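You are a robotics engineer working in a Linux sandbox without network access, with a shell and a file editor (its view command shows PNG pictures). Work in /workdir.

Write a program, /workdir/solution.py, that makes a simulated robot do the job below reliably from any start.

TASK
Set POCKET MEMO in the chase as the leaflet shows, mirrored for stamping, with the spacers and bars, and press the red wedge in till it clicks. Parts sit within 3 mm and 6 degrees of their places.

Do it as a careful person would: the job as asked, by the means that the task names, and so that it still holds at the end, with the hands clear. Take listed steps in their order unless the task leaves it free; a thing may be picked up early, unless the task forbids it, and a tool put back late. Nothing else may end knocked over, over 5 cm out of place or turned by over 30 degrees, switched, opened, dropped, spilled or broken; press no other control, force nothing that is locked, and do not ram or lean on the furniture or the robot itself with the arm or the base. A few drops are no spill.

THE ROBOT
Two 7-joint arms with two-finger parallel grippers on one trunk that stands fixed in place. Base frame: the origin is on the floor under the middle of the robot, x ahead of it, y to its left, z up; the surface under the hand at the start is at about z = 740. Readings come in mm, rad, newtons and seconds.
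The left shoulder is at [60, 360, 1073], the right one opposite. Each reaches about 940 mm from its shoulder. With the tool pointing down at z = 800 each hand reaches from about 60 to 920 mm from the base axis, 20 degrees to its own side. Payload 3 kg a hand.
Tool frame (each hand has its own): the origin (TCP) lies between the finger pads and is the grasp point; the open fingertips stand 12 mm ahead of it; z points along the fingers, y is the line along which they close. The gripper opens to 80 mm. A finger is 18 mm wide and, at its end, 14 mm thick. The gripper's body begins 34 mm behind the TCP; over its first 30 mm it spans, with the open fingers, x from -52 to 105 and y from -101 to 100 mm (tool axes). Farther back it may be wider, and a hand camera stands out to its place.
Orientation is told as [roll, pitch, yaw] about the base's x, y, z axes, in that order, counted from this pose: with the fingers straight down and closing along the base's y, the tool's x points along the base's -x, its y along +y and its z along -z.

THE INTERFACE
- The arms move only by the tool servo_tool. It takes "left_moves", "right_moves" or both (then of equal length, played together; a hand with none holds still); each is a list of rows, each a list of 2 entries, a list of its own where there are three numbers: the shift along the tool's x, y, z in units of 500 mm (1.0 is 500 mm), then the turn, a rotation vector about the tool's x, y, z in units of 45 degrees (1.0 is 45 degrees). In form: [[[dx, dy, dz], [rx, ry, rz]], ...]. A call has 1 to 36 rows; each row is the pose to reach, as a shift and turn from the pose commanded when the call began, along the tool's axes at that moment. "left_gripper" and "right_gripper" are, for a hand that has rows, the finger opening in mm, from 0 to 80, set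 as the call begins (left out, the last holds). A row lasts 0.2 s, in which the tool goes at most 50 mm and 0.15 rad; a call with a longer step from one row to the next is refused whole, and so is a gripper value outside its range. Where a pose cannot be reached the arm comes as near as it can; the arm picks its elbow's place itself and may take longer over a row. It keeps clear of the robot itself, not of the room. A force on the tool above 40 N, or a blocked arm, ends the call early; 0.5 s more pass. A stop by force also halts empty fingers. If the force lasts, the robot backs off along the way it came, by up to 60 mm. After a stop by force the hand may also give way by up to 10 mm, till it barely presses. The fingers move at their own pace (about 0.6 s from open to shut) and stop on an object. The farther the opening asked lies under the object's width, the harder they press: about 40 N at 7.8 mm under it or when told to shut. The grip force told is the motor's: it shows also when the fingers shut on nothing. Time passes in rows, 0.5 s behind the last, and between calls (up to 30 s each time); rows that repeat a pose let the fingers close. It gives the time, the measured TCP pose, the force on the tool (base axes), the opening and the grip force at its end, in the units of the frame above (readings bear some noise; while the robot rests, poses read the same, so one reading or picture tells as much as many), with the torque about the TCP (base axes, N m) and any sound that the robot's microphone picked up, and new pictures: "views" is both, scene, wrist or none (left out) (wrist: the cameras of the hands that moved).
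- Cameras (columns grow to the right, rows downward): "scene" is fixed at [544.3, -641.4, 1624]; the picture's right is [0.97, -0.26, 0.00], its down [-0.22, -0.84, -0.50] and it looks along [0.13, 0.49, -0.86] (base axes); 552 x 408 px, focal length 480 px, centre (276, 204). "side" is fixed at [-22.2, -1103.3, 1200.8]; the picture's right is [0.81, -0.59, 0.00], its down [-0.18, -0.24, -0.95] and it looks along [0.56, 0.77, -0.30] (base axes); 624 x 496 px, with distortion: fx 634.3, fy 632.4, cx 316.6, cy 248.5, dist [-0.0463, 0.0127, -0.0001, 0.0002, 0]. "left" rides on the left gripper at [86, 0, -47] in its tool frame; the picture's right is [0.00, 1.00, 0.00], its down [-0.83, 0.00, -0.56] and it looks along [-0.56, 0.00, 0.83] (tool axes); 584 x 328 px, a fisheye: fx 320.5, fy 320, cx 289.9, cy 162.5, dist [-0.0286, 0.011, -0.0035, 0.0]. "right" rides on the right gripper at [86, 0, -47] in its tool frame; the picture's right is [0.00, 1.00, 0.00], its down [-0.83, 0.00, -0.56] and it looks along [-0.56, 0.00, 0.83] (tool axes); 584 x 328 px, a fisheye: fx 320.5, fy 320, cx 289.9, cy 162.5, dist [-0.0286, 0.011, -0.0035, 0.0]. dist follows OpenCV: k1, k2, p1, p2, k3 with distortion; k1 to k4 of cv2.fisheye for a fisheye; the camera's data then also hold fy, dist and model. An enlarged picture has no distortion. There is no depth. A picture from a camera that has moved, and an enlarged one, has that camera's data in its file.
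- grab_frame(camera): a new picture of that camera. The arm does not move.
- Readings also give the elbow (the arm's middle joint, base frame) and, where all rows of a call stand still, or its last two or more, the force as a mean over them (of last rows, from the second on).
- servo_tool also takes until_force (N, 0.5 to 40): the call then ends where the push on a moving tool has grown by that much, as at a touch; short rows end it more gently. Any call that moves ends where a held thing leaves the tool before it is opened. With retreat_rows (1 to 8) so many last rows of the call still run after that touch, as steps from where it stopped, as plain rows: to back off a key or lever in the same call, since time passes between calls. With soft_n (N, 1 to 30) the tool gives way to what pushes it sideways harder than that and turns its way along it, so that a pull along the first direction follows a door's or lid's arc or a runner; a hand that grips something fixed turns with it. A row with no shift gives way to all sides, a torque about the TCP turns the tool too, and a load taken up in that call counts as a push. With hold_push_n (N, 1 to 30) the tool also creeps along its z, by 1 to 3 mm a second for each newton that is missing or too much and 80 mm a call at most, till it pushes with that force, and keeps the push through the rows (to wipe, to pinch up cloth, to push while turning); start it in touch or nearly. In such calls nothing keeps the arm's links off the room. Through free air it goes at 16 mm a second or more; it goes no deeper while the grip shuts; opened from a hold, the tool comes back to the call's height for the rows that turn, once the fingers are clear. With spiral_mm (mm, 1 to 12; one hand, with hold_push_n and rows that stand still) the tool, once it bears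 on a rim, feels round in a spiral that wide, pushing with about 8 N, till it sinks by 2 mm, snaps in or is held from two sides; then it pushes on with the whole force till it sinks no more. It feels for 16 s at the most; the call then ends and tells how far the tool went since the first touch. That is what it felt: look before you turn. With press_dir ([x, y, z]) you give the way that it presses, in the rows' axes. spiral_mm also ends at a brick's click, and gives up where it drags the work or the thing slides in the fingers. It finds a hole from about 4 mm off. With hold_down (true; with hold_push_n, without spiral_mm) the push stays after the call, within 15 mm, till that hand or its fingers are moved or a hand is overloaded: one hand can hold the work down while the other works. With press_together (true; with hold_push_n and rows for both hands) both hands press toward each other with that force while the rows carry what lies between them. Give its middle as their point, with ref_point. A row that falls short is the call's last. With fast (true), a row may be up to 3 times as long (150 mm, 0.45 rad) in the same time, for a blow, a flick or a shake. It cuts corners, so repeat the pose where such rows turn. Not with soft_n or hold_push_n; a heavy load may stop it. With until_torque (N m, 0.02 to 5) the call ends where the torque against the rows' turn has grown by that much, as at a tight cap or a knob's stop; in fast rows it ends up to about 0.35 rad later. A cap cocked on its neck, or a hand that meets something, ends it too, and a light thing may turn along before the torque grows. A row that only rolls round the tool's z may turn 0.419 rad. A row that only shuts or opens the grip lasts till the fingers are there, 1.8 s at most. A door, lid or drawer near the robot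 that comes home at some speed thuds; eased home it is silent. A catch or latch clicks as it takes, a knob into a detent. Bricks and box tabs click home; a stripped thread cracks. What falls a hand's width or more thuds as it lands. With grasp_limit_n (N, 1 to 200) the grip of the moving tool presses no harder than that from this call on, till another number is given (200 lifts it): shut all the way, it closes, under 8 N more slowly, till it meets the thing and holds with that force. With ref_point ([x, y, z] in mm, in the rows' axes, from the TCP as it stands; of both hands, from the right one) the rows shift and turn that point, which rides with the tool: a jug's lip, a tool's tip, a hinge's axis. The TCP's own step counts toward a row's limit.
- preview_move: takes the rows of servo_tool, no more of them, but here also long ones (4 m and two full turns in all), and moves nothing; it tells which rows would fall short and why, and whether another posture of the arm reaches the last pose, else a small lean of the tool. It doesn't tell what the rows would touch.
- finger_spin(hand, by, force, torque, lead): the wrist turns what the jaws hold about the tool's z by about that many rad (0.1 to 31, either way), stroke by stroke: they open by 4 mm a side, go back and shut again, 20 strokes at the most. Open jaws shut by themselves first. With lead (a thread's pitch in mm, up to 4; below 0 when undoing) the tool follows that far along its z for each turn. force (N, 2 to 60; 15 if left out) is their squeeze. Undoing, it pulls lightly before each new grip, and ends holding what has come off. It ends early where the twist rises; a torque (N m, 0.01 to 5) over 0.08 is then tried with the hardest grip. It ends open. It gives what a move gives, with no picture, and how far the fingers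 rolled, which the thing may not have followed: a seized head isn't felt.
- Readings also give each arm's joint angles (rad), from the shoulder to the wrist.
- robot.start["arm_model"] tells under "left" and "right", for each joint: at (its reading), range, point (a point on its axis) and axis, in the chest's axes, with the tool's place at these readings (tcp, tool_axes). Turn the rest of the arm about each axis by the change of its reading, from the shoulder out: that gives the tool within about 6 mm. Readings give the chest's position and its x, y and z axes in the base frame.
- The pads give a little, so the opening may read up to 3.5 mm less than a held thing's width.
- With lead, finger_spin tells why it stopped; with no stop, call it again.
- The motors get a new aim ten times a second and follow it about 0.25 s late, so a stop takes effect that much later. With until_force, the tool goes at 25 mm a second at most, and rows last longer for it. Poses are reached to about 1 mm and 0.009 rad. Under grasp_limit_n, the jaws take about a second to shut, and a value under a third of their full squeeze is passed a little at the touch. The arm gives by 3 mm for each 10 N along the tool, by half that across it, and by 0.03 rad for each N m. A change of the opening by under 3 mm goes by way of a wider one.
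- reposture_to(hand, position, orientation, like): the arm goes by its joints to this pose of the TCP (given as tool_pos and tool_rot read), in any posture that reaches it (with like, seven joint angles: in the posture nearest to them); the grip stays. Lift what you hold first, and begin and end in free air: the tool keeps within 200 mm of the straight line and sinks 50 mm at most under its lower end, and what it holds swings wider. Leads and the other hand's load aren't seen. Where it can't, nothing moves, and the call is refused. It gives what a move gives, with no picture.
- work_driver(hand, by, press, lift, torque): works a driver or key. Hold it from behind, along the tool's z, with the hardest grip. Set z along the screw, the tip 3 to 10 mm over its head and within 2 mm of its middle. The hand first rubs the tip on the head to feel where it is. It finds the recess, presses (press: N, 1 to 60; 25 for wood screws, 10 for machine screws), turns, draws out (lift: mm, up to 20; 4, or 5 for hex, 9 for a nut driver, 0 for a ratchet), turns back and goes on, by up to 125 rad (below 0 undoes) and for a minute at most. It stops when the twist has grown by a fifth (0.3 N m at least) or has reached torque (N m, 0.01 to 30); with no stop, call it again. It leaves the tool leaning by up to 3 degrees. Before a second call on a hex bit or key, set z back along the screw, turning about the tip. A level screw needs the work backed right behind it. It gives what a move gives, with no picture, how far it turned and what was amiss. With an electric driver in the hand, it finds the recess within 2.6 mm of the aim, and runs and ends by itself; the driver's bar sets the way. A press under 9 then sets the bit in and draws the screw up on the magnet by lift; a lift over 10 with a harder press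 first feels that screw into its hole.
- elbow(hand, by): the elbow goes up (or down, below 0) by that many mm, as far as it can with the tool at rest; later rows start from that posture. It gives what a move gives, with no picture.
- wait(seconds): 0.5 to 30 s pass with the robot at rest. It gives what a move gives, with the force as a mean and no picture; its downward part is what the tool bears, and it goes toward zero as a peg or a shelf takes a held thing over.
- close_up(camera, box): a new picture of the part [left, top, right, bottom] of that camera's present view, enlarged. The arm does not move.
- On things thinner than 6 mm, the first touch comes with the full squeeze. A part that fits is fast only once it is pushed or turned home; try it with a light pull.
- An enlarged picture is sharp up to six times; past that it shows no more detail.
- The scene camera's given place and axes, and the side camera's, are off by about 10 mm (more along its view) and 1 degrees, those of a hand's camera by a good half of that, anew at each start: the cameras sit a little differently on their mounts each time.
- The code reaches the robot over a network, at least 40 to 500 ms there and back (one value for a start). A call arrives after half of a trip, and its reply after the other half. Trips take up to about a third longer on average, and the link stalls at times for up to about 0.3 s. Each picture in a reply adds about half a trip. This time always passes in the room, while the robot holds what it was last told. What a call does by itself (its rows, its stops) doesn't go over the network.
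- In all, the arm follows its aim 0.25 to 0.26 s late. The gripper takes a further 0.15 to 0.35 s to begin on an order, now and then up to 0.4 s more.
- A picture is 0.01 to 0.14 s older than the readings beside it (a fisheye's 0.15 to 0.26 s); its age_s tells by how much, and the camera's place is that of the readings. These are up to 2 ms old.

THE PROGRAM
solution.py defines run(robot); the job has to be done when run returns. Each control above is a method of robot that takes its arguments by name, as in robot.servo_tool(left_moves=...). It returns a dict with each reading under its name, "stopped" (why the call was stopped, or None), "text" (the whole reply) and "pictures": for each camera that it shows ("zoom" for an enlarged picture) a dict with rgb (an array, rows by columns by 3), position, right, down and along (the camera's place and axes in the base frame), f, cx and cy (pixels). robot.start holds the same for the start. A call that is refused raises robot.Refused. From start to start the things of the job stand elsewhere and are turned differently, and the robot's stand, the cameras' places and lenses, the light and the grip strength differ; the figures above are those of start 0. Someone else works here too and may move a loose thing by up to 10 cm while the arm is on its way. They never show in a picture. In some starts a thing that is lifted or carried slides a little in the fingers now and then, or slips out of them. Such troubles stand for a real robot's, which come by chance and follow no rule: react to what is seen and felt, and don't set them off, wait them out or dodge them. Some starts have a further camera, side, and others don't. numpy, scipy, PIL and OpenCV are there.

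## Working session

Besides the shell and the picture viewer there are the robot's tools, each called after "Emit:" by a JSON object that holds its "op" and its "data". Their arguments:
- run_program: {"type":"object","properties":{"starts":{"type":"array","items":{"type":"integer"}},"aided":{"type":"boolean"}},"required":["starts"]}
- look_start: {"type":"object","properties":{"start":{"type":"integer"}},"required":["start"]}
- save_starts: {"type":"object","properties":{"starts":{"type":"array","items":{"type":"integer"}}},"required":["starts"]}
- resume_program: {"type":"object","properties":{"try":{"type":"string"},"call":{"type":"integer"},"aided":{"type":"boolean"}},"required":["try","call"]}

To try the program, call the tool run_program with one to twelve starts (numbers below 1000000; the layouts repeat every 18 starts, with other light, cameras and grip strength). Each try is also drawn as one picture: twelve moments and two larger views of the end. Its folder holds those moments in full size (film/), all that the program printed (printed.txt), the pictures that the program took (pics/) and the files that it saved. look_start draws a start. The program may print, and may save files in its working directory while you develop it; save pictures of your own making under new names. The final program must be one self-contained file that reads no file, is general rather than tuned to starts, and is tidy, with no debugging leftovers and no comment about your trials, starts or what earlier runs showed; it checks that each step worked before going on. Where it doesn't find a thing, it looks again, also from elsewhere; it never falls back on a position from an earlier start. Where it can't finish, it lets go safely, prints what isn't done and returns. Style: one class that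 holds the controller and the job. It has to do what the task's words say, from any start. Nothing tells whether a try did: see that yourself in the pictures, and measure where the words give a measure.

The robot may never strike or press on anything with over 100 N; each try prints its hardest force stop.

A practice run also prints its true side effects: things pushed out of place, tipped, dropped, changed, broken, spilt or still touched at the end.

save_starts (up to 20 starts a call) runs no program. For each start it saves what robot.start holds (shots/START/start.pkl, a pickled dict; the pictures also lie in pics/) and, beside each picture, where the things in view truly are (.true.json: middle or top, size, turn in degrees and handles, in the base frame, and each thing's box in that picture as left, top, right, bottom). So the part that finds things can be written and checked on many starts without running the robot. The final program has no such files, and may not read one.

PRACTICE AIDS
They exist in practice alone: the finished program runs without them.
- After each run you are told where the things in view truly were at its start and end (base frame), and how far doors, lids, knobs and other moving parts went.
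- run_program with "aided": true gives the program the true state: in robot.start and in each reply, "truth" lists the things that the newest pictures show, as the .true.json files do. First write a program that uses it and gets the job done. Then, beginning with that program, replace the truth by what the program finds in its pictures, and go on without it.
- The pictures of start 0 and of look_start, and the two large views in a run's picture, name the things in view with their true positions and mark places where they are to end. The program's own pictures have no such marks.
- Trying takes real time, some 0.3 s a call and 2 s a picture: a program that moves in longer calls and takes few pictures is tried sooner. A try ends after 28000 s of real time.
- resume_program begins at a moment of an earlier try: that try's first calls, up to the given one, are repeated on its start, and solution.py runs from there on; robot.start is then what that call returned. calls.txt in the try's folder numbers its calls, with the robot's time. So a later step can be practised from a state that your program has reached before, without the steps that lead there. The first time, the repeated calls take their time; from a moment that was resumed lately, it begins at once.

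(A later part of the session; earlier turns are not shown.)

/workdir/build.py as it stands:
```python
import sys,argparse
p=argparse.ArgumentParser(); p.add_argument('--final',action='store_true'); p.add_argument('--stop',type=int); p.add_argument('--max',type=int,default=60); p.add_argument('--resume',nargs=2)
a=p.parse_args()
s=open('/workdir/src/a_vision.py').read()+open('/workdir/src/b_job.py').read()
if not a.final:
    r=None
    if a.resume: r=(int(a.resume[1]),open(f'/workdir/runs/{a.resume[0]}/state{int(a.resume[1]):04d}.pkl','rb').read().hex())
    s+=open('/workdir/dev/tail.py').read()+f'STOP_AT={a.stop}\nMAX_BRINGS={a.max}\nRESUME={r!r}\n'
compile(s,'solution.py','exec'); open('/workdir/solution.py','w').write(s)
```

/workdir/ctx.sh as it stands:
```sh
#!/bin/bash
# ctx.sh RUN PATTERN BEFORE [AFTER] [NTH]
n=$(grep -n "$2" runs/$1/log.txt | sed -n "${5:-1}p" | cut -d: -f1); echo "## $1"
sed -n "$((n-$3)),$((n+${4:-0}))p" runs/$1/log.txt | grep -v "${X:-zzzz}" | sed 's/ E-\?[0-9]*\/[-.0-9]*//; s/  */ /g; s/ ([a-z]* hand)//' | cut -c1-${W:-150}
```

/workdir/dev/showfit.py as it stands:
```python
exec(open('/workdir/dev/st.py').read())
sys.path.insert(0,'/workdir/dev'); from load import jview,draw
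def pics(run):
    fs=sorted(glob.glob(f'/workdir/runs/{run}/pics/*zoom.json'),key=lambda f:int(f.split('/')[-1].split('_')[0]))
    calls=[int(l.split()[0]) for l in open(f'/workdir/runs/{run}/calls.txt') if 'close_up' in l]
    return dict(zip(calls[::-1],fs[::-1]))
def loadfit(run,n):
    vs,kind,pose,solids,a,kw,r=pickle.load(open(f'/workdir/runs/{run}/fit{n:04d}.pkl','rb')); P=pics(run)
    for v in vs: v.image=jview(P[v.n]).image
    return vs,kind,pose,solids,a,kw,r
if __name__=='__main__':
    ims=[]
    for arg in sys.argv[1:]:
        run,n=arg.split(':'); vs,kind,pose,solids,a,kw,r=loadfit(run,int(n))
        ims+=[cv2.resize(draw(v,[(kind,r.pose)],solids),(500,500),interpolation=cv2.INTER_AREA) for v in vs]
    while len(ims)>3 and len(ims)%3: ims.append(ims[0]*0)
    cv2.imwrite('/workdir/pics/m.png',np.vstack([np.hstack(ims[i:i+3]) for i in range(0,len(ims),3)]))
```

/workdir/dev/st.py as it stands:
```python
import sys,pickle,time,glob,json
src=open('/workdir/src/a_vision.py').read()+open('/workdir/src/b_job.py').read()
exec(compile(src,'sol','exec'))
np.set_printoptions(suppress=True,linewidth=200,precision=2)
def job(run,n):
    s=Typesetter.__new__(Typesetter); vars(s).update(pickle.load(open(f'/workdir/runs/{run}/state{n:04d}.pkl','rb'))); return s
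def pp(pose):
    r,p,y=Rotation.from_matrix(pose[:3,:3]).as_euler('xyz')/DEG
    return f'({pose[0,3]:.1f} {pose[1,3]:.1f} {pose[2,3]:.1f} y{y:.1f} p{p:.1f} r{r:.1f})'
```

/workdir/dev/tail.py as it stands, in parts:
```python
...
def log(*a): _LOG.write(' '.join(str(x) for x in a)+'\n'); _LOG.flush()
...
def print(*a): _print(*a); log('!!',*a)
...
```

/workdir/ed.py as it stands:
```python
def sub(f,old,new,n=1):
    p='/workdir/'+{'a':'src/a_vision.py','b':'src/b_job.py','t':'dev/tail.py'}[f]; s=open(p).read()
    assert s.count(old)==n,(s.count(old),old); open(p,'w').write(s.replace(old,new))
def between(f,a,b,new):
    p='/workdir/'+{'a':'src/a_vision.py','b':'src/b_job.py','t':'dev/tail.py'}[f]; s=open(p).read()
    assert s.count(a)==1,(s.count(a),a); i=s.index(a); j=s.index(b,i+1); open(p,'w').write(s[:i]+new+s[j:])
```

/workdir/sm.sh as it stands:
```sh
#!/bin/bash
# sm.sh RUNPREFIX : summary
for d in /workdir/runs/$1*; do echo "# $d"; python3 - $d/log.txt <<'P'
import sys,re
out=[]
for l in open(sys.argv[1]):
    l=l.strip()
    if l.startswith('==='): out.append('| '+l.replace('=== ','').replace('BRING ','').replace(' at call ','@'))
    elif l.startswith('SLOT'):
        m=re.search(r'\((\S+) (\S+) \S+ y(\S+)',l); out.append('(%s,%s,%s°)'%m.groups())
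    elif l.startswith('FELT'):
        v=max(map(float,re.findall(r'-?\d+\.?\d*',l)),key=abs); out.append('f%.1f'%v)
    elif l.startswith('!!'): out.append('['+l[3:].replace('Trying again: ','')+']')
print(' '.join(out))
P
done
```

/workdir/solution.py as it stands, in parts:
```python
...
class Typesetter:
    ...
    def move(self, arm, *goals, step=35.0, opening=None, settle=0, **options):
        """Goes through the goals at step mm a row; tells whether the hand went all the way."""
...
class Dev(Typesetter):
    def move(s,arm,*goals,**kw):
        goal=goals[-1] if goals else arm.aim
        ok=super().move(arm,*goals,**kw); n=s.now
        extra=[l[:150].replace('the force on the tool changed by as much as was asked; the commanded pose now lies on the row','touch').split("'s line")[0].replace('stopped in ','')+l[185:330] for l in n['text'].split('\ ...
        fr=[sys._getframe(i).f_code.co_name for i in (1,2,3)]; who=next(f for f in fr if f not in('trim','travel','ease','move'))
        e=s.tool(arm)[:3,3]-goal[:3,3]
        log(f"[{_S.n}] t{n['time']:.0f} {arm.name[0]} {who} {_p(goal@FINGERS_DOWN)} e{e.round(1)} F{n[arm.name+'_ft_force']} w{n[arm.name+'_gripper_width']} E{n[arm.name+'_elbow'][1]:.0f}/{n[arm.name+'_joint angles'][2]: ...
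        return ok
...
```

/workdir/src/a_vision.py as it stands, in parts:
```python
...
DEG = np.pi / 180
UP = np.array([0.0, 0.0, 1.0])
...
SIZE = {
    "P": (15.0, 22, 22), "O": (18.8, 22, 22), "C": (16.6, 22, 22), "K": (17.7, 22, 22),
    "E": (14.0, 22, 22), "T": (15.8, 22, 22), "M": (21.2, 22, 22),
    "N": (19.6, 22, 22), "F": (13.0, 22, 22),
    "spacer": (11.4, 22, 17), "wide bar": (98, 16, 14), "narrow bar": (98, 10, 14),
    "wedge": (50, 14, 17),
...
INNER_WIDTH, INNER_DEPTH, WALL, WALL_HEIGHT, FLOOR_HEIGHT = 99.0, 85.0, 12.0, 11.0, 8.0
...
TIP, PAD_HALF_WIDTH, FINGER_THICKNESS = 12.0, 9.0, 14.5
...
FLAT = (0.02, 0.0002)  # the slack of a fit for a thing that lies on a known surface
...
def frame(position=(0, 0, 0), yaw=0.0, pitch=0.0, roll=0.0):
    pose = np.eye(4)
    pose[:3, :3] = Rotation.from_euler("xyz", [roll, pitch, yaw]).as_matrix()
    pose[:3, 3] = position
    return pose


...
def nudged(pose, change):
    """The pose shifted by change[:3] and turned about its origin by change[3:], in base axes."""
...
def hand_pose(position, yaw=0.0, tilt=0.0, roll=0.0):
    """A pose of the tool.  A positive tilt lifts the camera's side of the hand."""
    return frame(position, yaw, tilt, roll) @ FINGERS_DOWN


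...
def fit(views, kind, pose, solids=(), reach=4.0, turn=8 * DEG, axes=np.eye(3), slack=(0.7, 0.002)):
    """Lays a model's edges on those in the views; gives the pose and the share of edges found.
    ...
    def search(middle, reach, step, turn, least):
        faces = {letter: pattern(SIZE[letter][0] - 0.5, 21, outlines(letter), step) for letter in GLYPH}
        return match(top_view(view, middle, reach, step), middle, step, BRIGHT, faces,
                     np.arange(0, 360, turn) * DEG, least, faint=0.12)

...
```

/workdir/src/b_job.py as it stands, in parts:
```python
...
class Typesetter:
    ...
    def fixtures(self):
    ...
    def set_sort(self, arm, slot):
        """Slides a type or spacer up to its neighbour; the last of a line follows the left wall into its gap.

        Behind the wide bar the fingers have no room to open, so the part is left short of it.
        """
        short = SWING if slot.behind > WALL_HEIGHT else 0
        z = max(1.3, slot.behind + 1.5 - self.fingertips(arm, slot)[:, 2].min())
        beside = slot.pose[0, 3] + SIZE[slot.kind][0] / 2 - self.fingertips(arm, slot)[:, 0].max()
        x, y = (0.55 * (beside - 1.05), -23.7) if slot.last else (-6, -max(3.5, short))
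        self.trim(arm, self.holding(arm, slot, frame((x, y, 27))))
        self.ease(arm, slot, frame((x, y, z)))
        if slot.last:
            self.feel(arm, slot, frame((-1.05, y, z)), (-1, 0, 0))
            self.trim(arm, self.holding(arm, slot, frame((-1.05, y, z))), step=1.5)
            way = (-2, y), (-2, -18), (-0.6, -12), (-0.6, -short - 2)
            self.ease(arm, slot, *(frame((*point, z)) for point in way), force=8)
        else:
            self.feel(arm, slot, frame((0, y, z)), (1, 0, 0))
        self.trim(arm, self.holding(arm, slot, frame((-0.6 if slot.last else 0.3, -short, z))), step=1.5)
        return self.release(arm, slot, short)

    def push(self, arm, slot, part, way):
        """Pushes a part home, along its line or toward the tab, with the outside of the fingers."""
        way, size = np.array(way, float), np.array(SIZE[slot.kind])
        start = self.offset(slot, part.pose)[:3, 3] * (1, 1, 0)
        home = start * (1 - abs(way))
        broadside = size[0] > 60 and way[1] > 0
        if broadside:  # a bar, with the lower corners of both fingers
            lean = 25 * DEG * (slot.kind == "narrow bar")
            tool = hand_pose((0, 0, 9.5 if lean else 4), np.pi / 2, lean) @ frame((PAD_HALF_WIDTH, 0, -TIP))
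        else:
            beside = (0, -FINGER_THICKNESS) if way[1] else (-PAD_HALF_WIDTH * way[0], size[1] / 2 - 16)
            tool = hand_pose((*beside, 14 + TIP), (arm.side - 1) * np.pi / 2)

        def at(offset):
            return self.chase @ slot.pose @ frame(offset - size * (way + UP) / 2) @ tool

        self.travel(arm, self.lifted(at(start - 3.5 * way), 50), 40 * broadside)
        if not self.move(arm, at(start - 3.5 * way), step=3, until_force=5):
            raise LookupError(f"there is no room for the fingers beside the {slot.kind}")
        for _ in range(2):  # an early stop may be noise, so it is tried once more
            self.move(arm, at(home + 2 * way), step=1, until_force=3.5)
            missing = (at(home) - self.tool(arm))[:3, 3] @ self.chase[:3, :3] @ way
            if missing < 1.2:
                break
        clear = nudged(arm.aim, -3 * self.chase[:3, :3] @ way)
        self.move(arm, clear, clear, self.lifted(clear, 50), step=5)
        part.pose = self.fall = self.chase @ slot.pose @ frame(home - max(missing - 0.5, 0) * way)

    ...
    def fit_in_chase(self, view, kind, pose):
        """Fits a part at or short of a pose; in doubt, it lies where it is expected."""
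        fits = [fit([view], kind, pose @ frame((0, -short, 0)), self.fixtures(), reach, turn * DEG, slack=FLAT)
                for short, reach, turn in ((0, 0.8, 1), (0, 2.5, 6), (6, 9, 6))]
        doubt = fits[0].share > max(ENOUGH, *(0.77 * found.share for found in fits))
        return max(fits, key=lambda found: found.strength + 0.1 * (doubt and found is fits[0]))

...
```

Emit:
{"op": "run_program", "data": {"starts": [60,61,62,63,64,65,67,68,69,70,71,72], "aided": true}}

```text
start 60: the program ran to its end; ended at 1115 s after 612 calls; force stops 0; side effects: none; picture: runs/044_start60/film.png
truly, at the start (base frame, mm): letter p type middle [640.0, -448.0, 752.0], turned 18.0 degrees; letter o type middle [674.0, -355.0, 752.0], turned -66.0 degrees; letter c type middle [867.0, 291.0, 752.0], turned 2.0 degrees; letter k type middle [807.0, -293.0, 752.0], turned 123.0 degrees; letter e type middle [552.0, 206.0, 752.0], turned 100.0 degrees; letter t type middle [692.0, -201.0, 756.0], turned 145.0 degrees; blank spacer middle [809.0, -357.0, 748.0], turned -161.0 degrees; letter m type middle [597.0, 364.0, 752.0], turned 88.0 degrees; letter e type middle [685.0, 432.0, 752.0], turned 161.0 degrees; letter m type middle [781.0, 5.0, 752.0], turned -139.0 degrees; letter o type middle [606.0, -394.0, 752.0], turned 131.0 degrees; blank spacer middle [579.0, -21.0, 748.0], turned 142.0 degrees; wide bar middle [684.0, 363.0, 747.0], turned 34.0 degrees; narrow bar middle [724.0, -410.0, 747.0], turned 92.0 degrees; locking wedge middle [474.0, -103.0, 748.0], turned 34.0 degrees; type chase middle [677.0, 20.0, 749.0], turned -90.0 degrees
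truly, at the end (base frame, mm): letter p type middle [702.0, -22.0, 760.0], turned -90.0 degrees; letter o type middle [664.0, 48.0, 760.0], turned -90.0 degrees; letter c type middle [702.0, 12.0, 760.0], turned -90.0 degrees; letter k type middle [702.0, 29.0, 760.0], turned -90.0 degrees; letter e type middle [664.0, 10.0, 760.0], turned -90.0 degrees; letter t type middle [702.0, 61.0, 760.0], turned -90.0 degrees; blank spacer middle [664.0, 64.0, 756.0], turned -90.0 degrees; letter m type middle [664.0, -8.0, 760.0], turned -90.0 degrees; letter e type middle [702.0, 45.0, 760.0], turned -90.0 degrees; letter m type middle [664.0, 28.0, 760.0], turned -90.0 degrees; letter o type middle [702.0, -5.0, 760.0], turned 90.0 degrees; blank spacer middle [664.0, -24.0, 756.0], turned -90.0 degrees; wide bar middle [683.0, 19.0, 755.0], turned -90.0 degrees; narrow bar middle [648.0, 20.0, 755.0], turned 90.0 degrees; locking wedge middle [635.0, 20.0, 757.0], turned 90.0 degrees
Trying again: the E has moved.
All is in place, and the wedge has clicked.

start 61: the program ran to its end; ended at 1244 s after 599 calls; force stops 0; side effects: none; picture: runs/044_start61/film.png
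truly, at the start (base frame, mm): letter p type middle [457.0, -290.0, 752.0], turned -79.0 degrees; letter o type middle [444.0, 43.0, 752.0], turned 166.0 degrees; letter c type middle [438.0, 218.0, 752.0], turned 178.0 degrees; letter k type middle [466.0, -132.0, 752.0], turned 104.0 degrees; letter e type middle [574.0, 220.0, 756.0], turned 71.0 degrees; letter t type middle [643.0, -491.0, 752.0], turned 172.0 degrees; blank spacer middle [535.0, -315.0, 752.0], turned 36.0 degrees; letter m type middle [433.0, -65.0, 752.0], turned 95.0 degrees; letter e type middle [433.0, 337.0, 752.0], turned 69.0 degrees; letter m type middle [710.0, 307.0, 752.0], turned 17.0 degrees; letter o type middle [685.0, -88.0, 752.0], turned 10.0 degrees; blank spacer middle [543.0, 304.0, 748.0], turned 77.0 degrees; wide bar middle [608.0, 324.0, 747.0], turned -113.0 degrees; narrow bar middle [468.0, -443.0, 747.0], turned -107.0 degrees; locking wedge middle [778.0, -391.0, 748.0], turned -26.0 degrees; letter n type middle [666.0, 154.0, 756.0], turned -99.0 degrees
truly, at the end (base frame, mm): letter p type middle [602.0, -72.0, 760.0], turned -90.0 degrees; letter o type middle [602.0, -55.0, 760.0], turned 90.0 degrees; letter c type middle [602.0, -38.0, 760.0], turned -90.0 degrees; letter k type middle [602.0, -21.0, 760.0], turned -90.0 degrees; letter e type middle [602.0, -5.0, 760.0], turned -90.0 degrees; letter t type middle [602.0, 11.0, 760.0], turned -90.0 degrees; blank spacer middle [564.0, 14.0, 756.0], turned 90.0 degrees; letter m type middle [564.0, -58.0, 760.0], turned -90.0 degrees; letter e type middle [564.0, -40.0, 760.0], turned -90.0 degrees; letter m type middle [564.0, -22.0, 760.0], turned -90.0 degrees; letter o type middle [564.0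, -2.0, 760.0], turned -90.0 degrees; blank spacer middle [564.0, -74.0, 756.0], turned -90.0 degrees; wide bar middle [583.0, -30.0, 755.0], turned 90.0 degrees; narrow bar middle [548.0, -30.0, 755.0], turned 90.0 degrees; locking wedge middle [535.0, -30.0, 757.0], turned -90.0 degrees; letter f type middle [564.0, -186.0, 756.0], turned -99.0 degrees
All is in place, and the wedge has clicked.

start 62: the program ran to its end; ended at 1278 s after 650 calls; force stops 0; side effects: none; picture: runs/044_start62/film.png
truly, at the start (base frame, mm): letter p type middle [873.0, -307.0, 752.0], turned -96.0 degrees; letter o type middle [704.0, -481.0, 752.0], turned -107.0 degrees; letter c type middle [702.0, 222.0, 756.0], turned -93.0 degrees; letter k type middle [656.0, -271.0, 756.0], turned 0.0 degrees; letter e type middle [544.0, 101.0, 752.0], turned 86.0 degrees; letter t type middle [529.0, 37.0, 752.0], turned 36.0 degrees; blank spacer middle [744.0, -398.0, 748.0], turned 142.0 degrees; letter m type middle [857.0, 250.0, 752.0], turned 32.0 degrees; letter e type middle [750.0, 326.0, 752.0], turned -65.0 degrees; letter m type middle [800.0, 35.0, 752.0], turned 97.0 degrees; letter o type middle [773.0, -77.0, 752.0], turned -76.0 degrees; blank spacer middle [587.0, 277.0, 748.0], turned 176.0 degrees; wide bar middle [635.0, 432.0, 747.0], turned 124.0 degrees; narrow bar middle [659.0, -404.0, 747.0], turned 86.0 degrees; locking wedge middle [705.0, -422.0, 748.0], turned 78.0 degrees; type galley middle [713.0, 181.0, 744.0], turned -91.0 degrees
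truly, at the end (base frame, mm): letter p type middle [702.0, -72.0, 760.0], turned -90.0 degrees; letter o type middle [702.0, -55.0, 760.0], turned 90.0 degrees; letter c type middle [702.0, -37.0, 760.0], turned -90.0 degrees; letter k type middle [702.0, -20.0, 760.0], turned -90.0 degrees; letter e type middle [664.0, -40.0, 760.0], turned -90.0 degrees; letter t type middle [702.0, 12.0, 760.0], turned -90.0 degrees; blank spacer middle [664.0, -73.0, 756.0], turned -90.0 degrees; letter m type middle [664.0, -22.0, 760.0], turned -90.0 degrees; letter e type middle [702.0, -4.0, 760.0], turned -90.0 degrees; letter m type middle [664.0, -57.0, 760.0], turned -90.0 degrees; letter o type middle [664.0, -2.0, 760.0], turned 90.0 degrees; blank spacer middle [664.0, 13.0, 756.0], turned 90.0 degrees; wide bar middle [683.0, -30.0, 755.0], turned 90.0 degrees; narrow bar middle [648.0, -29.0, 755.0], turned 90.0 degrees; locking wedge middle [635.0, -30.0, 757.0], turned 90.0 degrees
Trying again: the T met something on its way into the chase.
Trying again: the T met something on its way into the chase.
Trying again: the O has moved.
All is in place, and the wedge has clicked.

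start 63: the program ran to its end; ended at 1095 s after 516 calls; force stops 0; side effects: none; picture: runs/044_start63/film.png
truly, at the start (base frame, mm): letter p type middle [793.0, -146.0, 752.0], turned 98.0 degrees; letter o type middle [734.0, -390.0, 752.0], turned 136.0 degrees; letter c type middle [863.0, 257.0, 752.0], turned 112.0 degrees; letter k type middle [681.0, -285.0, 756.0], turned -47.0 degrees; letter e type middle [665.0, 291.0, 752.0], turned 20.0 degrees; letter t type middle [581.0, -116.0, 752.0], turned 30.0 degrees; blank spacer middle [801.0, -445.0, 748.0], turned -81.0 degrees; letter m type middle [816.0, 291.0, 752.0], turned -43.0 degrees; letter e type middle [503.0, 148.0, 752.0], turned -133.0 degrees; letter m type middle [674.0, 115.0, 756.0], turned -143.0 degrees; letter o type middle [675.0, -425.0, 752.0], turned 25.0 degrees; blank spacer middle [520.0, 26.0, 748.0], turned 172.0 degrees; wide bar middle [586.0, 259.0, 747.0], turned 26.0 degrees; narrow bar middle [651.0, -529.0, 747.0], turned 170.0 degrees; locking wedge middle [573.0, -376.0, 748.0], turned -106.0 degrees; type galley middle [700.0, 115.0, 744.0], turned -90.0 degrees
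truly, at the end (base frame, mm): letter p type middle [702.0, -122.0, 760.0], turned -90.0 degrees; letter o type middle [664.0, -52.0, 760.0], turned 90.0 degrees; letter c type middle [702.0, -88.0, 760.0], turned -90.0 degrees; letter k type middle [702.0, -71.0, 760.0], turned -90.0 degrees; letter e type middle [702.0, -55.0, 760.0], turned -90.0 degrees; letter t type middle [702.0, -39.0, 760.0], turned -90.0 degrees; blank spacer middle [664.0, -37.0, 756.0], turned -90.0 degrees; letter m type middle [664.0, -73.0, 760.0], turned -90.0 degrees; letter e type middle [664.0, -90.0, 760.0], turned -90.0 degrees; letter m type middle [664.0, -108.0, 760.0], turned -90.0 degrees; letter o type middle [702.0, -105.0, 760.0], turned 90.0 degrees; blank spacer middle [664.0, -124.0, 756.0], turned 90.0 degrees; wide bar middle [683.0, -80.0, 755.0], turned -90.0 degrees; narrow bar middle [648.0, -81.0, 755.0], turned 90.0 degrees; locking wedge middle [635.0, -80.0, 757.0], turned -90.0 degrees
All is in place, and the wedge has clicked.

start 64: the program ran to its end; ended at 996 s after 511 calls; force stops 0; side effects: none; picture: runs/044_start64/film.png
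truly, at the start (base frame, mm): letter p type middle [801.0, 11.0, 752.0], turned 153.0 degrees; letter o type middle [614.0, -291.0, 752.0], turned -41.0 degrees; letter c type middle [788.0, 436.0, 752.0], turned -96.0 degrees; letter k type middle [771.0, -273.0, 752.0], turned -116.0 degrees; letter e type middle [596.0, 404.0, 752.0], turned 84.0 degrees; letter t type middle [551.0, 52.0, 752.0], turned 162.0 degrees; blank spacer middle [822.0, -221.0, 748.0], turned -150.0 degrees; letter m type middle [473.0, 214.0, 752.0], turned -69.0 degrees; letter e type middle [546.0, 376.0, 752.0], turned -101.0 degrees; letter m type middle [787.0, 340.0, 756.0], turned 85.0 degrees; letter o type middle [828.0, -276.0, 752.0], turned 77.0 degrees; blank spacer middle [582.0, 119.0, 748.0], turned -174.0 degrees; wide bar middle [712.0, 454.0, 747.0], turned 117.0 degrees; narrow bar middle [553.0, -164.0, 747.0], turned 92.0 degrees; locking wedge middle [683.0, -263.0, 748.0], turned 162.0 degrees; letter f type middle [645.0, -70.0, 756.0], turned -95.0 degrees
truly, at the end (base frame, mm): letter p type middle [703.0, 28.0, 760.0], turned -90.0 degrees; letter o type middle [703.0, 45.0, 760.0], turned -90.0 degrees; letter c type middle [703.0, 62.0, 760.0], turned -90.0 degrees; letter k type middle [703.0, 79.0, 760.0], turned -90.0 degrees; letter e type middle [703.0, 96.0, 760.0], turned -90.0 degrees; letter t type middle [703.0, 111.0, 760.0], turned -90.0 degrees; blank spacer middle [665.0, 114.0, 756.0], turned -90.0 degrees; letter m type middle [665.0, 78.0, 760.0], turned -90.0 degrees; letter e type middle [665.0, 60.0, 760.0], turned -90.0 degrees; letter m type middle [665.0, 42.0, 760.0], turned -90.0 degrees; letter o type middle [665.0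, 98.0, 760.0], turned 90.0 degrees; blank spacer middle [665.0, 26.0, 756.0], turned 90.0 degrees; wide bar middle [684.0, 69.0, 755.0], turned 90.0 degrees; narrow bar middle [649.0, 70.0, 755.0], turned -90.0 degrees; locking wedge middle [636.0, 70.0, 757.0], turned 90.0 degrees
Trying again: the P has moved.
Trying again: the wedge is not where it was left.
All is in place, and the wedge has clicked.

start 65: the program ran to its end; ended at 1073 s after 602 calls; force stops 0; side effects: none; picture: runs/044_start65/film.png
truly, at the start (base frame, mm): letter p type middle [365.0, -308.0, 752.0], turned 64.0 degrees; letter o type middle [444.0, -129.0, 752.0], turned -57.0 degrees; letter c type middle [707.0, 406.0, 752.0], turned -61.0 degrees; letter k type middle [813.0, -213.0, 752.0], turned 31.0 degrees; letter e type middle [607.0, 313.0, 756.0], turned -46.0 degrees; letter t type middle [749.0, -126.0, 752.0], turned 54.0 degrees; blank spacer middle [467.0, -194.0, 748.0], turned -90.0 degrees; letter m type middle [520.0, 421.0, 752.0], turned -154.0 degrees; letter e type middle [384.0, 231.0, 752.0], turned 2.0 degrees; letter m type middle [650.0, 149.0, 752.0], turned 65.0 degrees; letter o type middle [626.0, -181.0, 756.0], turned -174.0 degrees; blank spacer middle [737.0, 191.0, 748.0], turned 134.0 degrees; wide bar middle [439.0, 153.0, 747.0], turned 138.0 degrees; narrow bar middle [731.0, -278.0, 747.0], turned -56.0 degrees; locking wedge middle [651.0, -289.0, 748.0], turned 90.0 degrees; type chase middle [577.0, 70.0, 749.0], turned -90.0 degrees
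truly, at the end (base frame, mm): letter p type middle [602.0, 28.0, 760.0], turned -90.0 degrees; letter o type middle [564.0, 98.0, 760.0], turned 90.0 degrees; letter c type middle [602.0, 63.0, 760.0], turned -90.0 degrees; letter k type middle [602.0, 80.0, 760.0], turned -90.0 degrees; letter e type middle [602.0, 96.0, 760.0], turned -90.0 degrees; letter t type middle [602.0, 110.0, 760.0], turned -90.0 degrees; blank spacer middle [564.0, 27.0, 756.0], turned -90.0 degrees; letter m type middle [564.0, 78.0, 760.0], turned -90.0 degrees; letter e type middle [564.0, 60.0, 760.0], turned -90.0 degrees; letter m type middle [564.0, 43.0, 760.0], turned -90.0 degrees; letter o type middle [602.0, 45.0, 760.0], turned 90.0 degrees; blank spacer middle [564.0, 114.0, 756.0], turned 90.0 degrees; wide bar middle [583.0, 71.0, 755.0], turned -90.0 degrees; narrow bar middle [548.0, 70.0, 755.0], turned -90.0 degrees; locking wedge middle [535.0, 71.0, 757.0], turned 90.0 degrees; type galley middle [600.0, 265.0, 744.0], turned -90.0 degrees
All is in place, and the wedge has clicked.

start 67: the program ran to its end; ended at 1082 s after 605 calls; force stops 0; side effects: none; picture: runs/044_start67/film.png
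truly, at the start (base frame, mm): letter p type middle [800.0, -435.0, 752.0], turned 47.0 degrees; letter o type middle [746.0, -341.0, 752.0], turned 22.0 degrees; letter c type middle [412.0, -77.0, 752.0], turned -124.0 degrees; letter k type middle [388.0, -191.0, 752.0], turned 121.0 degrees; letter e type middle [526.0, 80.0, 756.0], turned 144.0 degrees; letter t type middle [406.0, -280.0, 752.0], turned -46.0 degrees; blank spacer middle [563.0, -340.0, 752.0], turned -31.0 degrees; letter m type middle [453.0, 1.0, 752.0], turned 76.0 degrees; letter e type middle [532.0, 128.0, 756.0], turned -164.0 degrees; letter m type middle [703.0, -64.0, 752.0], turned 13.0 degrees; letter o type middle [706.0, -107.0, 752.0], turned 123.0 degrees; blank spacer middle [509.0, -9.0, 746.0], turned -80.0 degrees; wide bar middle [569.0, 322.0, 747.0], turned 48.0 degrees; narrow bar middle [638.0, -439.0, 747.0], turned -177.0 degrees; locking wedge middle [761.0, -512.0, 748.0], turned 133.0 degrees; letter f type middle [545.0, -220.0, 756.0], turned -95.0 degrees
truly, at the end (base frame, mm): letter p type middle [602.0, -122.0, 760.0], turned -90.0 degrees; letter o type middle [602.0, -105.0, 760.0], turned 90.0 degrees; letter c type middle [602.0, -87.0, 760.0], turned -90.0 degrees; letter k type middle [602.0, -70.0, 760.0], turned -90.0 degrees; letter e type middle [602.0, -54.0, 760.0], turned -90.0 degrees; letter t type middle [602.0, -39.0, 760.0], turned -90.0 degrees; blank spacer middle [564.0, -124.0, 756.0], turned 90.0 degrees; letter m type middle [564.0, -107.0, 760.0], turned -90.0 degrees; letter e type middle [564.0, -90.0, 760.0], turned -90.0 degrees; letter m type middle [564.0, -72.0, 760.0], turned -90.0 degrees; letter o type middle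 [564.0, -52.0, 760.0], turned -90.0 degrees; blank spacer middle [564.0, -36.0, 756.0], turned -90.0 degrees; wide bar middle [583.0, -80.0, 755.0], turned -90.0 degrees; narrow bar middle [548.0, -79.0, 755.0], turned 90.0 degrees; locking wedge middle [535.0, -80.0, 757.0], turned 90.0 degrees; letter f type middle [545.0, -220.0, 756.0], turned -95.0 degrees
All is in place, and the wedge has clicked.

start 68: the program ran to its end; ended at 1156 s after 614 calls; force stops 0; side effects: none; picture: runs/044_start68/film.png
truly, at the start (base frame, mm): letter p type middle [785.0, -349.0, 752.0], turned 21.0 degrees; letter o type middle [917.0, -273.0, 752.0], turned -78.0 degrees; letter c type middle [646.0, 348.0, 752.0], turned 150.0 degrees; letter k type middle [832.0, -264.0, 752.0], turned 63.0 degrees; letter e type middle [561.0, 37.0, 752.0], turned -7.0 degrees; letter t type middle [646.0, -290.0, 756.0], turned -164.0 degrees; blank spacer middle [717.0, -129.0, 748.0], turned 2.0 degrees; letter m type middle [450.0, 60.0, 752.0], turned -69.0 degrees; letter e type middle [756.0, -106.0, 752.0], turned 167.0 degrees; letter m type middle [535.0, -31.0, 752.0], turned 41.0 degrees; letter o type middle [587.0, -443.0, 752.0], turned -158.0 degrees; blank spacer middle [436.0, 270.0, 748.0], turned 77.0 degrees; wide bar middle [388.0, 49.0, 747.0], turned 85.0 degrees; narrow bar middle [701.0, -477.0, 747.0], turned 84.0 degrees; locking wedge middle [843.0, -364.0, 748.0], turned -171.0 degrees; type galley middle [654.0, 146.0, 744.0], turned -92.0 degrees
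truly, at the end (base frame, mm): letter p type middle [653.0, -122.0, 760.0], turned -90.0 degrees; letter o type middle [615.0, -52.0, 760.0], turned 90.0 degrees; letter c type middle [653.0, -88.0, 760.0], turned -90.0 degrees; letter k type middle [653.0, -70.0, 760.0], turned -90.0 degrees; letter e type middle [653.0, -55.0, 760.0], turned -90.0 degrees; letter t type middle [653.0, -38.0, 760.0], turned -90.0 degrees; blank spacer middle [615.0, -124.0, 756.0], turned -90.0 degrees; letter m type middle [615.0, -107.0, 760.0], turned -90.0 degrees; letter e type middle [615.0, -90.0, 760.0], turned -90.0 degrees; letter m type middle [615.0, -72.0, 760.0], turned -90.0 degrees; letter o type middle [653.0, -105.0, 760.0], turned -90.0 degrees; blank spacer middle [615.0, -37.0, 756.0], turned -90.0 degrees; wide bar middle [634.0, -79.0, 755.0], turned 90.0 degrees; narrow bar middle [599.0, -80.0, 755.0], turned 90.0 degrees; locking wedge middle [586.0, -80.0, 757.0], turned -90.0 degrees; letter f type middle [595.0, -220.0, 756.0], turned -95.0 degrees
All is in place, and the wedge has clicked.

start 69: the program ran to its end; ended at 867 s after 491 calls; force stops 0; side effects: none; picture: runs/044_start69/film.png
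truly, at the start (base frame, mm): letter p type middle [556.0, 5.0, 752.0], turned 43.0 degrees; letter o type middle [498.0, -66.0, 752.0], turned 67.0 degrees; letter c type middle [774.0, -67.0, 752.0], turned -30.0 degrees; letter k type middle [570.0, -60.0, 752.0], turned -154.0 degrees; letter e type middle [768.0, 335.0, 752.0], turned -14.0 degrees; letter t type middle [728.0, -169.0, 752.0], turned -54.0 degrees; blank spacer middle [509.0, -185.0, 748.0], turned 113.0 degrees; letter m type middle [780.0, 27.0, 756.0], turned -58.0 degrees; letter e type middle [586.0, 307.0, 752.0], turned 94.0 degrees; letter m type middle [558.0, 263.0, 752.0], turned -4.0 degrees; letter o type middle [731.0, -243.0, 756.0], turned 143.0 degrees; blank spacer middle [788.0, -149.0, 748.0], turned 13.0 degrees; wide bar middle [686.0, 272.0, 747.0], turned -31.0 degrees; narrow bar middle [557.0, -433.0, 747.0], turned -157.0 degrees; locking wedge middle [765.0, -478.0, 748.0], turned 147.0 degrees; letter f type middle [663.0, -225.0, 756.0], turned -98.0 degrees
truly, at the end (base frame, mm): letter p type middle [704.0, -122.0, 760.0], turned -90.0 degrees; letter o type middle [666.0, -52.0, 760.0], turned 90.0 degrees; letter c type middle [704.0, -87.0, 760.0], turned -90.0 degrees; letter k type middle [704.0, -70.0, 760.0], turned -90.0 degrees; letter e type middle [704.0, -54.0, 760.0], turned -90.0 degrees; letter t type middle [704.0, -39.0, 760.0], turned -90.0 degrees; blank spacer middle [666.0, -36.0, 756.0], turned 90.0 degrees; letter m type middle [666.0, -72.0, 760.0], turned -90.0 degrees; letter e type middle [666.0, -90.0, 760.0], turned -90.0 degrees; letter m type middle [666.0, -107.0, 760.0], turned -90.0 degrees; letter o type middle [704.0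, -105.0, 760.0], turned 90.0 degrees; blank spacer middle [666.0, -123.0, 756.0], turned 90.0 degrees; wide bar middle [685.0, -80.0, 755.0], turned -90.0 degrees; narrow bar middle [650.0, -79.0, 755.0], turned -90.0 degrees; locking wedge middle [637.0, -79.0, 757.0], turned 90.0 degrees
All is in place, and the wedge has clicked.

start 70: the program ran to its end; ended at 1340 s after 592 calls; force stops 0; side effects: none; picture: runs/044_start70/film.png
truly, at the start (base frame, mm): letter p type middle [517.0, -146.0, 752.0], turned -37.0 degrees; letter o type middle [795.0, -370.0, 752.0], turned -58.0 degrees; letter c type middle [509.0, -40.0, 752.0], turned 110.0 degrees; letter k type middle [852.0, -281.0, 752.0], turned -31.0 degrees; letter e type middle [557.0, 80.0, 752.0], turned -108.0 degrees; letter t type middle [426.0, -368.0, 752.0], turned -138.0 degrees; blank spacer middle [660.0, -430.0, 748.0], turned -143.0 degrees; letter m type middle [477.0, 25.0, 752.0], turned 175.0 degrees; letter e type middle [618.0, 157.0, 756.0], turned 164.0 degrees; letter m type middle [435.0, 283.0, 752.0], turned 128.0 degrees; letter o type middle [689.0, -306.0, 756.0], turned 0.0 degrees; blank spacer middle [495.0, 160.0, 748.0], turned -139.0 degrees; wide bar middle [550.0, 391.0, 747.0], turned -92.0 degrees; narrow bar middle [540.0, -409.0, 747.0], turned 128.0 degrees; locking wedge middle [393.0, -247.0, 748.0], turned -122.0 degrees; letter f type middle [588.0, -186.0, 756.0], turned -93.0 degrees
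truly, at the end (base frame, mm): letter p type middle [652.0, -72.0, 760.0], turned -90.0 degrees; letter o type middle [614.0, -2.0, 760.0], turned -90.0 degrees; letter c type middle [652.0, -38.0, 760.0], turned -90.0 degrees; letter k type middle [652.0, -20.0, 760.0], turned -90.0 degrees; letter e type middle [652.0, -5.0, 760.0], turned -90.0 degrees; letter t type middle [652.0, 11.0, 760.0], turned -90.0 degrees; blank spacer middle [614.0, 13.0, 756.0], turned -90.0 degrees; letter m type middle [614.0, -57.0, 760.0], turned -90.0 degrees; letter e type middle [614.0, -40.0, 760.0], turned -90.0 degrees; letter m type middle [614.0, -22.0, 760.0], turned -90.0 degrees; letter o type middle [652.0, -55.0, 760.0], turned -90.0 degrees; blank spacer middle [614.0, -74.0, 756.0], turned 90.0 degrees; wide bar middle [633.0, -30.0, 755.0], turned 90.0 degrees; narrow bar middle [598.0, -30.0, 755.0], turned -90.0 degrees; locking wedge middle [585.0, -30.0, 757.0], turned 90.0 degrees; letter f type middle [588.0, -186.0, 756.0], turned -93.0 degrees
Trying again: the T has slipped out of the fingers.
Trying again: the M has slipped out of the fingers.
All is in place, and the wedge has clicked.

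start 71: the program ran to its end; ended at 1141 s after 637 calls; force stops 0; side effects: none; picture: runs/044_start71/film.png
truly, at the start (base frame, mm): letter p type middle [555.0, -95.0, 752.0], turned -9.0 degrees; letter o type middle [696.0, -201.0, 756.0], turned 67.0 degrees; letter c type middle [799.0, 28.0, 752.0], turned -88.0 degrees; letter k type middle [796.0, -363.0, 752.0], turned 123.0 degrees; letter e type middle [665.0, 342.0, 752.0], turned 176.0 degrees; letter t type middle [697.0, -363.0, 752.0], turned -72.0 degrees; blank spacer middle [706.0, -148.0, 752.0], turned -142.0 degrees; letter m type middle [604.0, 73.0, 752.0], turned -67.0 degrees; letter e type middle [804.0, -55.0, 752.0], turned -175.0 degrees; letter m type middle [725.0, 133.0, 756.0], turned 81.0 degrees; letter o type middle [562.0, -36.0, 752.0], turned -119.0 degrees; blank spacer middle [504.0, -53.0, 748.0], turned 174.0 degrees; wide bar middle [492.0, 262.0, 747.0], turned 54.0 degrees; narrow bar middle [519.0, -293.0, 747.0], turned 111.0 degrees; locking wedge middle [926.0, -240.0, 748.0], turned 129.0 degrees; letter f type middle [645.0, -170.0, 756.0], turned -95.0 degrees
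truly, at the end (base frame, mm): letter p type middle [702.0, -72.0, 760.0], turned -90.0 degrees; letter o type middle [664.0, -2.0, 760.0], turned 90.0 degrees; letter c type middle [702.0, -37.0, 760.0], turned -90.0 degrees; letter k type middle [702.0, -20.0, 760.0], turned -90.0 degrees; letter e type middle [664.0, -40.0, 760.0], turned -90.0 degrees; letter t type middle [702.0, 12.0, 760.0], turned -90.0 degrees; blank spacer middle [664.0, -74.0, 756.0], turned -90.0 degrees; letter m type middle [664.0, -57.0, 760.0], turned -90.0 degrees; letter e type middle [702.0, -4.0, 760.0], turned -90.0 degrees; letter m type middle [664.0, -22.0, 760.0], turned -90.0 degrees; letter o type middle [702.0, -55.0, 760.0], turned -90.0 degrees; blank spacer middle [664.0, 14.0, 756.0], turned 90.0 degrees; wide bar middle [683.0, -29.0, 755.0], turned 90.0 degrees; narrow bar middle [648.0, -30.0, 755.0], turned -90.0 degrees; locking wedge middle [635.0, -30.0, 757.0], turned -90.0 degrees
Trying again: the wide bar has slipped out of the fingers.
Trying again: the spacer has moved.
Trying again: the wedge has slipped out of the fingers.
All is in place, and the wedge has clicked.

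start 72: the program ran to its end; ended at 1038 s after 565 calls; force stops 0; side effects: none; picture: runs/044_start72/film.png
truly, at the start (base frame, mm): letter p type middle [583.0, -154.0, 752.0], turned 12.0 degrees; letter o type middle [938.0, -380.0, 752.0], turned -124.0 degrees; letter c type middle [855.0, -12.0, 752.0], turned 173.0 degrees; letter k type middle [834.0, -441.0, 752.0], turned -73.0 degrees; letter e type middle [535.0, -13.0, 752.0], turned 36.0 degrees; letter t type middle [686.0, -413.0, 752.0], turned 72.0 degrees; blank spacer middle [619.0, -372.0, 748.0], turned -37.0 degrees; letter m type middle [552.0, -71.0, 752.0], turned -179.0 degrees; letter e type middle [688.0, 342.0, 752.0], turned -59.0 degrees; letter m type middle [601.0, -37.0, 752.0], turned 62.0 degrees; letter o type middle [599.0, -331.0, 752.0], turned 123.0 degrees; blank spacer middle [736.0, 300.0, 748.0], turned 177.0 degrees; wide bar middle [637.0, 279.0, 747.0], turned 146.0 degrees; narrow bar middle [655.0, -480.0, 747.0], turned 174.0 degrees; locking wedge middle [745.0, -425.0, 748.0], turned -37.0 degrees; type chase middle [727.0, -80.0, 749.0], turned -90.0 degrees
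truly, at the end (base frame, mm): letter p type middle [753.0, -122.0, 760.0], turned -90.0 degrees; letter o type middle [715.0, -52.0, 760.0], turned -90.0 degrees; letter c type middle [753.0, -88.0, 760.0], turned -90.0 degrees; letter k type middle [753.0, -71.0, 760.0], turned -90.0 degrees; letter e type middle [753.0, -55.0, 760.0], turned -90.0 degrees; letter t type middle [753.0, -39.0, 760.0], turned -90.0 degrees; blank spacer middle [715.0, -124.0, 756.0], turned 90.0 degrees; letter m type middle [715.0, -108.0, 760.0], turned -90.0 degrees; letter e type middle [715.0, -90.0, 760.0], turned -90.0 degrees; letter m type middle [715.0, -72.0, 760.0], turned -90.0 degrees; letter o type middle [753.0, -105.0, 760.0], turned 90.0 degrees; blank spacer middle [715.0, -37.0, 756.0], turned 90.0 degrees; wide bar middle [734.0, -80.0, 755.0], turned -90.0 degrees; narrow bar middle [699.0, -80.0, 755.0], turned 90.0 degrees; locking wedge middle [686.0, -80.0, 757.0], turned -90.0 degrees
All is in place, and the wedge has clicked.
```

```bash
cd /workdir; ./sm.sh 044_start62 | cut -c1-520; X='refit_chase\|steer\|release' W=140 ./ctx.sh 044_start62 "met some" 6 0 1; X='refit_chase\|steer\|release' W=140 ./ctx.sh 044_start62 "met some" 6 0 2;  X='refit_chase\|steer\|release\|recover' W=150 ./ctx.sh 044_start64 "not where it was left" 4 18 1
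```

```text
# /workdir/runs/044_start62
| P@70 | P@87 f0.2 (-0.5,-0.1,0.2°) | O@110 f0.6 (-0.3,-0.1,0.2°) | C@133 f-0.3 (0.2,0.3,0.3°) | K@158 f0.6 (-0.1,0.1,0.0°) | E@183 f-0.8 (-1.0,-0.8,-0.2°) (0.4,-0.4,-0.5°) | T@215 [the T met something on its way into the chase.] | T@239 [the T met something on its way into the chase.] | T@262 f0.9 (-1.1,0.2,0.3°) | wide bar@288 f-0.3 (-0.4,0.3,0.1°) | spacer@320 f0.4 (-1.3,-0.0,0.1°) (-1.9,-0.2,0.1°) | M@358 | M@377 f0.8 (0.0,0.2,-0.5°) | E@404 | E@421 f-0.8 (0.4,0.2,-0.7°) | M@448 | M@467 f-0.3 (-0.1,0.2,-0.1°) |
## 044_start62
 fit[228] view_held T (702.4 9.4 801.4 y-89.4 p-0.6 r-0.2) d[-0.3 -0.7 0.1] share 1.00/0.68/42 true [702.0, 10.0] z[790.0, 813.0] y-89.0 t0
[230] t471 l set_sort (678.1 14.9 801.8 y-90.1 p0.5 r0.2) e[ 0.4 -0.6 0.1] F[-1.2, -0.3, -0.5] w21.3 
[231] t473 l set_sort (678.1 14.9 776.1 y-90.1 p0.5 r0.2) e[ 1. -0.7 21.3] F[0.9, 1.0, -0.2] w21.3 STOP row 4: touch
!! Trying again: the T met something on its way into the chase.
## 044_start62
 fit[251] view_held T (702.3 10.4 804.3 y-89.4 p-1.5 r0.3) d[-0.4 -0.3 0.1] share 1.00/0.77/42 true [703.0, 11.0] z[792.0, 816.0] y-90.0 t0
[253] t515 l set_sort (678.0 15.5 801.2 y-90.1 p1.3 r0.0) e[ 0.5 -0.7 0.3] F[-0.5, 0.4, -0.4] w21.3 
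[254] t516 l set_sort (678.0 15.5 775.5 y-90.1 p1.3 r0.0) e[ 0.4 0.6 21.5] F[-0.8, -0.3, -0.3] w21.3 STOP row 4: touch
!! Trying again: the T met something on its way into the chase.
## 044_start64
 fit[486] check_slot wedge (636.2 70.6 756.9 y-89.3 p0.0 r0.0) d[0.1 0.4 0. ] share 0.54/0.33/26 true [636.0, 70.0] z[749.0, 766.0] y90.0 t0
 fit[486] check_slot wedge (636.2 70.1 756.9 y-89.3 p0.0 r0.0) d[ 0.1 -0.1 0. ] share 0.54/0.33/26 true [636.0, 70.0] z[749.0, 766.0] y90.0 t0
 fit[486] check_slot wedge (635.8 70.1 756.9 y-90.5 p-0.0 r0.0) d[ 5.7 -0.1 -0. ] share 0.50/0.43/26 true [636.0, 70.0] z[749.0, 766.0] y90.0 t0
!! Trying again: the wedge is not where it was left.
=== BRING wedge at call 487
 fit[499] FALLEN wedge (636.3 70.1 757.9 y-90.5 p0.3 r0.4) d[ 0.2 -0.1 1. ] share 0.96/0.64/123 true [636.0, 70.0] z[749.0, 766.0] y90.0 t0
 fit[502] check_slot wedge (636.3 70.5 757.9 y-90.4 p0.3 r0.4) d[ 0. 0.4 -0. ] share 1.00/0.85/26 true [636.0, 70.0] z[749.0, 766.0] y90.0 t0
 fit[502] check_slot wedge (636.3 70.5 757.9 y-90.4 p0.3 r0.4) d[ 0. 0.4 -0. ] share 1.00/0.85/26 true [636.0, 70.0] z[749.0, 766.0] y90.0 t0
 fit[502] check_slot wedge (636.3 70.5 757.9 y-90.4 p0.3 r0.4) d[ 6. 0.4 -0. ] share 1.00/0.85/26 true [636.0, 70.0] z[749.0, 766.0] y90.0 t0
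 SLOT wedge (-0.3 -0.5 1.0 y-0.2 p0.3 r0.4) ('vs true', [0.3, 0.5], 90.0, 0, [749.0, 766.0])
=== PRESS at call 502
```

```bash
cd /workdir && python3 - <<'P'
from ed import *
sub('b','''        x, y = (0.55 * (beside - 1.05), -23.7) if slot.last else (-6, -max(3.5, short))
''','''        in_front = slot.pose[1, 3] + (INNER_DEPTH - SIZE[slot.kind][1]) / 2
        x, y = (0.55 * (beside - 1.05), -min(27, in_front - 1.3)) if slot.last else (-6, -max(3.5, short))
''')
sub('b','''        else:
            beside = (0, -FINGER_THICKNESS)''','''        elif way[0] and slot.first and not slot.last:  # low down, or the part would tip over the wall
            tool = hand_pose((-PAD_HALF_WIDTH, size[1] / 2 - 18, 5 + TIP), (arm.side - 1) * np.pi / 2)
        else:
            beside = (0, -FINGER_THICKNESS)''')
sub('b','''        fits = [fit([view], kind, pose @ frame((0, -short, 0)), self.fixtures(), reach, turn * DEG, slack=FLAT)
''','''        slack = (0.7, FLAT[1]) if kind == "wedge" else FLAT  # until it is pressed, the wedge stands a little proud
        fits = [fit([view], kind, pose @ frame((0, -short, 0)), self.fixtures(), reach, turn * DEG, slack=slack)
''')
P
cat > dev/wf.py <<'P'
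src0=open('/workdir/dev/showfit.py').read().split("if __name")[0]; exec(src0)
import re,os
for lg in sorted(glob.glob('/workdir/runs/044*/log.txt')):
    run=lg.split('/')[-2]
    n=int(re.search(r'fit\[(\d+)\] check_slot wedge',open(lg).read())[1])
    vs,kind,pose,solids,a,kw,r=loadfit(run,n); pose=pose@frame((0,6,0)); o=[]
    for p,sl in ((pose,FLAT),(pose,(0.7,FLAT[1])),(nudged(pose,UP),FLAT)):
        f=fit(vs,kind,p,solids,0.8,DEG,slack=sl); o.append(f'{f.share:.2f}/{f.strength:.2f} {(f.pose-pose)[:3,3].round(1)}')
    print(run[-2:],*o)
P
python3 dev/wf.py; for r in 035 041 044; do ./sm.sh $r | grep -o "\(spacer\|P\)@[0-9]* f[-.0-9]* ([^)]*) ([^)]*)"; done | tr '\n' ' '
```

```text
60 0.82/0.39 [-0.8  0.3  0. ] 0.84/0.47 [-0.9  0.3  1.1] 0.91/0.59 [-0.7  0.4  1. ]
61 0.88/0.61 [-0.8  0.5  0. ] 0.96/0.71 [-0.8  0.2  1.4] 1.00/0.70 [-0.8  0.2  1. ]
62 0.88/0.69 [-0.1  0.6  0. ] 1.00/0.69 [-0.1  0.5  0.6] 1.00/0.74 [-0.1  0.5  1. ]
63 0.96/0.67 [-0.9 -0.3  0. ] 1.00/0.74 [-0.9 -0.2  0.7] 1.00/0.79 [-0.9 -0.2  1. ]
64 0.54/0.33 [0.1 0.4 0. ] 0.77/0.47 [-0.1  0.1  1.2] 0.62/0.51 [-0.4  0.1  1. ]
65 0.88/0.49 [-0.9 -0.   0. ] 0.96/0.54 [-0.9  0.1  0.8] 0.92/0.51 [-0.9  0.1  1. ]
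67 1.00/0.70 [-0.4 -0.   0. ] 1.00/0.83 [-0.4 -0.   1. ] 1.00/0.84 [-0.4 -0.   1. ]
68 0.88/0.60 [ 0.4 -0.5  0. ] 1.00/0.75 [ 0.4 -0.3  1.2] 1.00/0.72 [ 0.4 -0.3  1. ]
69 0.88/0.70 [ 0.9  0.2 -0. ] 1.00/0.65 [ 0.9 -0.   0.4] 1.00/0.67 [ 0.9 -0.   1. ]
70 0.88/0.65 [-0.3  0.3 -0. ] 1.00/0.69 [-0.3  0.2  0.4] 1.00/0.68 [-0.3  0.2  1. ]
71 0.88/0.64 [-1.2 -0.5  0. ] 1.00/0.79 [-1.2 -0.2  1.3] 1.00/0.70 [-1.2 -0.2  1. ]
72 0.75/0.49 [-0.2  0.4  0. ] 0.93/0.58 [-0.4  0.2  1. ] 0.93/0.58 [-0.4  0.2  1. ]
spacer@264 f0.1 (-1.1,-0.0,0.2°) (-1.5,-0.2,0.9°) spacer@297 f0.4 (-1.1,0.0,0.2°) (-2.9,-0.2,-0.2°) spacer@320 f-1.4 (-2.6,0.2,-0.4°) (-2.1,0.2,0.1°) spacer@320 f0.4 (-1.3,-0.0,0.1°) (-1.9,-0.2,0.1°) spacer@276 f-0.8 (-0.8,0.1,0.6°) (-1.1,0.0,1.1°) spacer@297 f0.4 (-1.6,-0.4,0.2°) (-0.5,-0.4,0.4°) spacer@281 f0.4 (-2.5,-0.1,-0.1°) (-1.1,-0.3,0.7°) 
```

```bash
cd /workdir && python3 build.py --resume 044_start62 320 --max 4 --stop 8 && cat >> solution.py <<'P'
_rel=Typesetter.release
def _r(s,arm,slot,short=0.0):
    s.move(arm,nudged(arm.aim,-2*s.chase[:3,0]),step=1); return _rel(s,arm,slot,short)
Typesetter.release=_r
P
```

```text
(no output)
```

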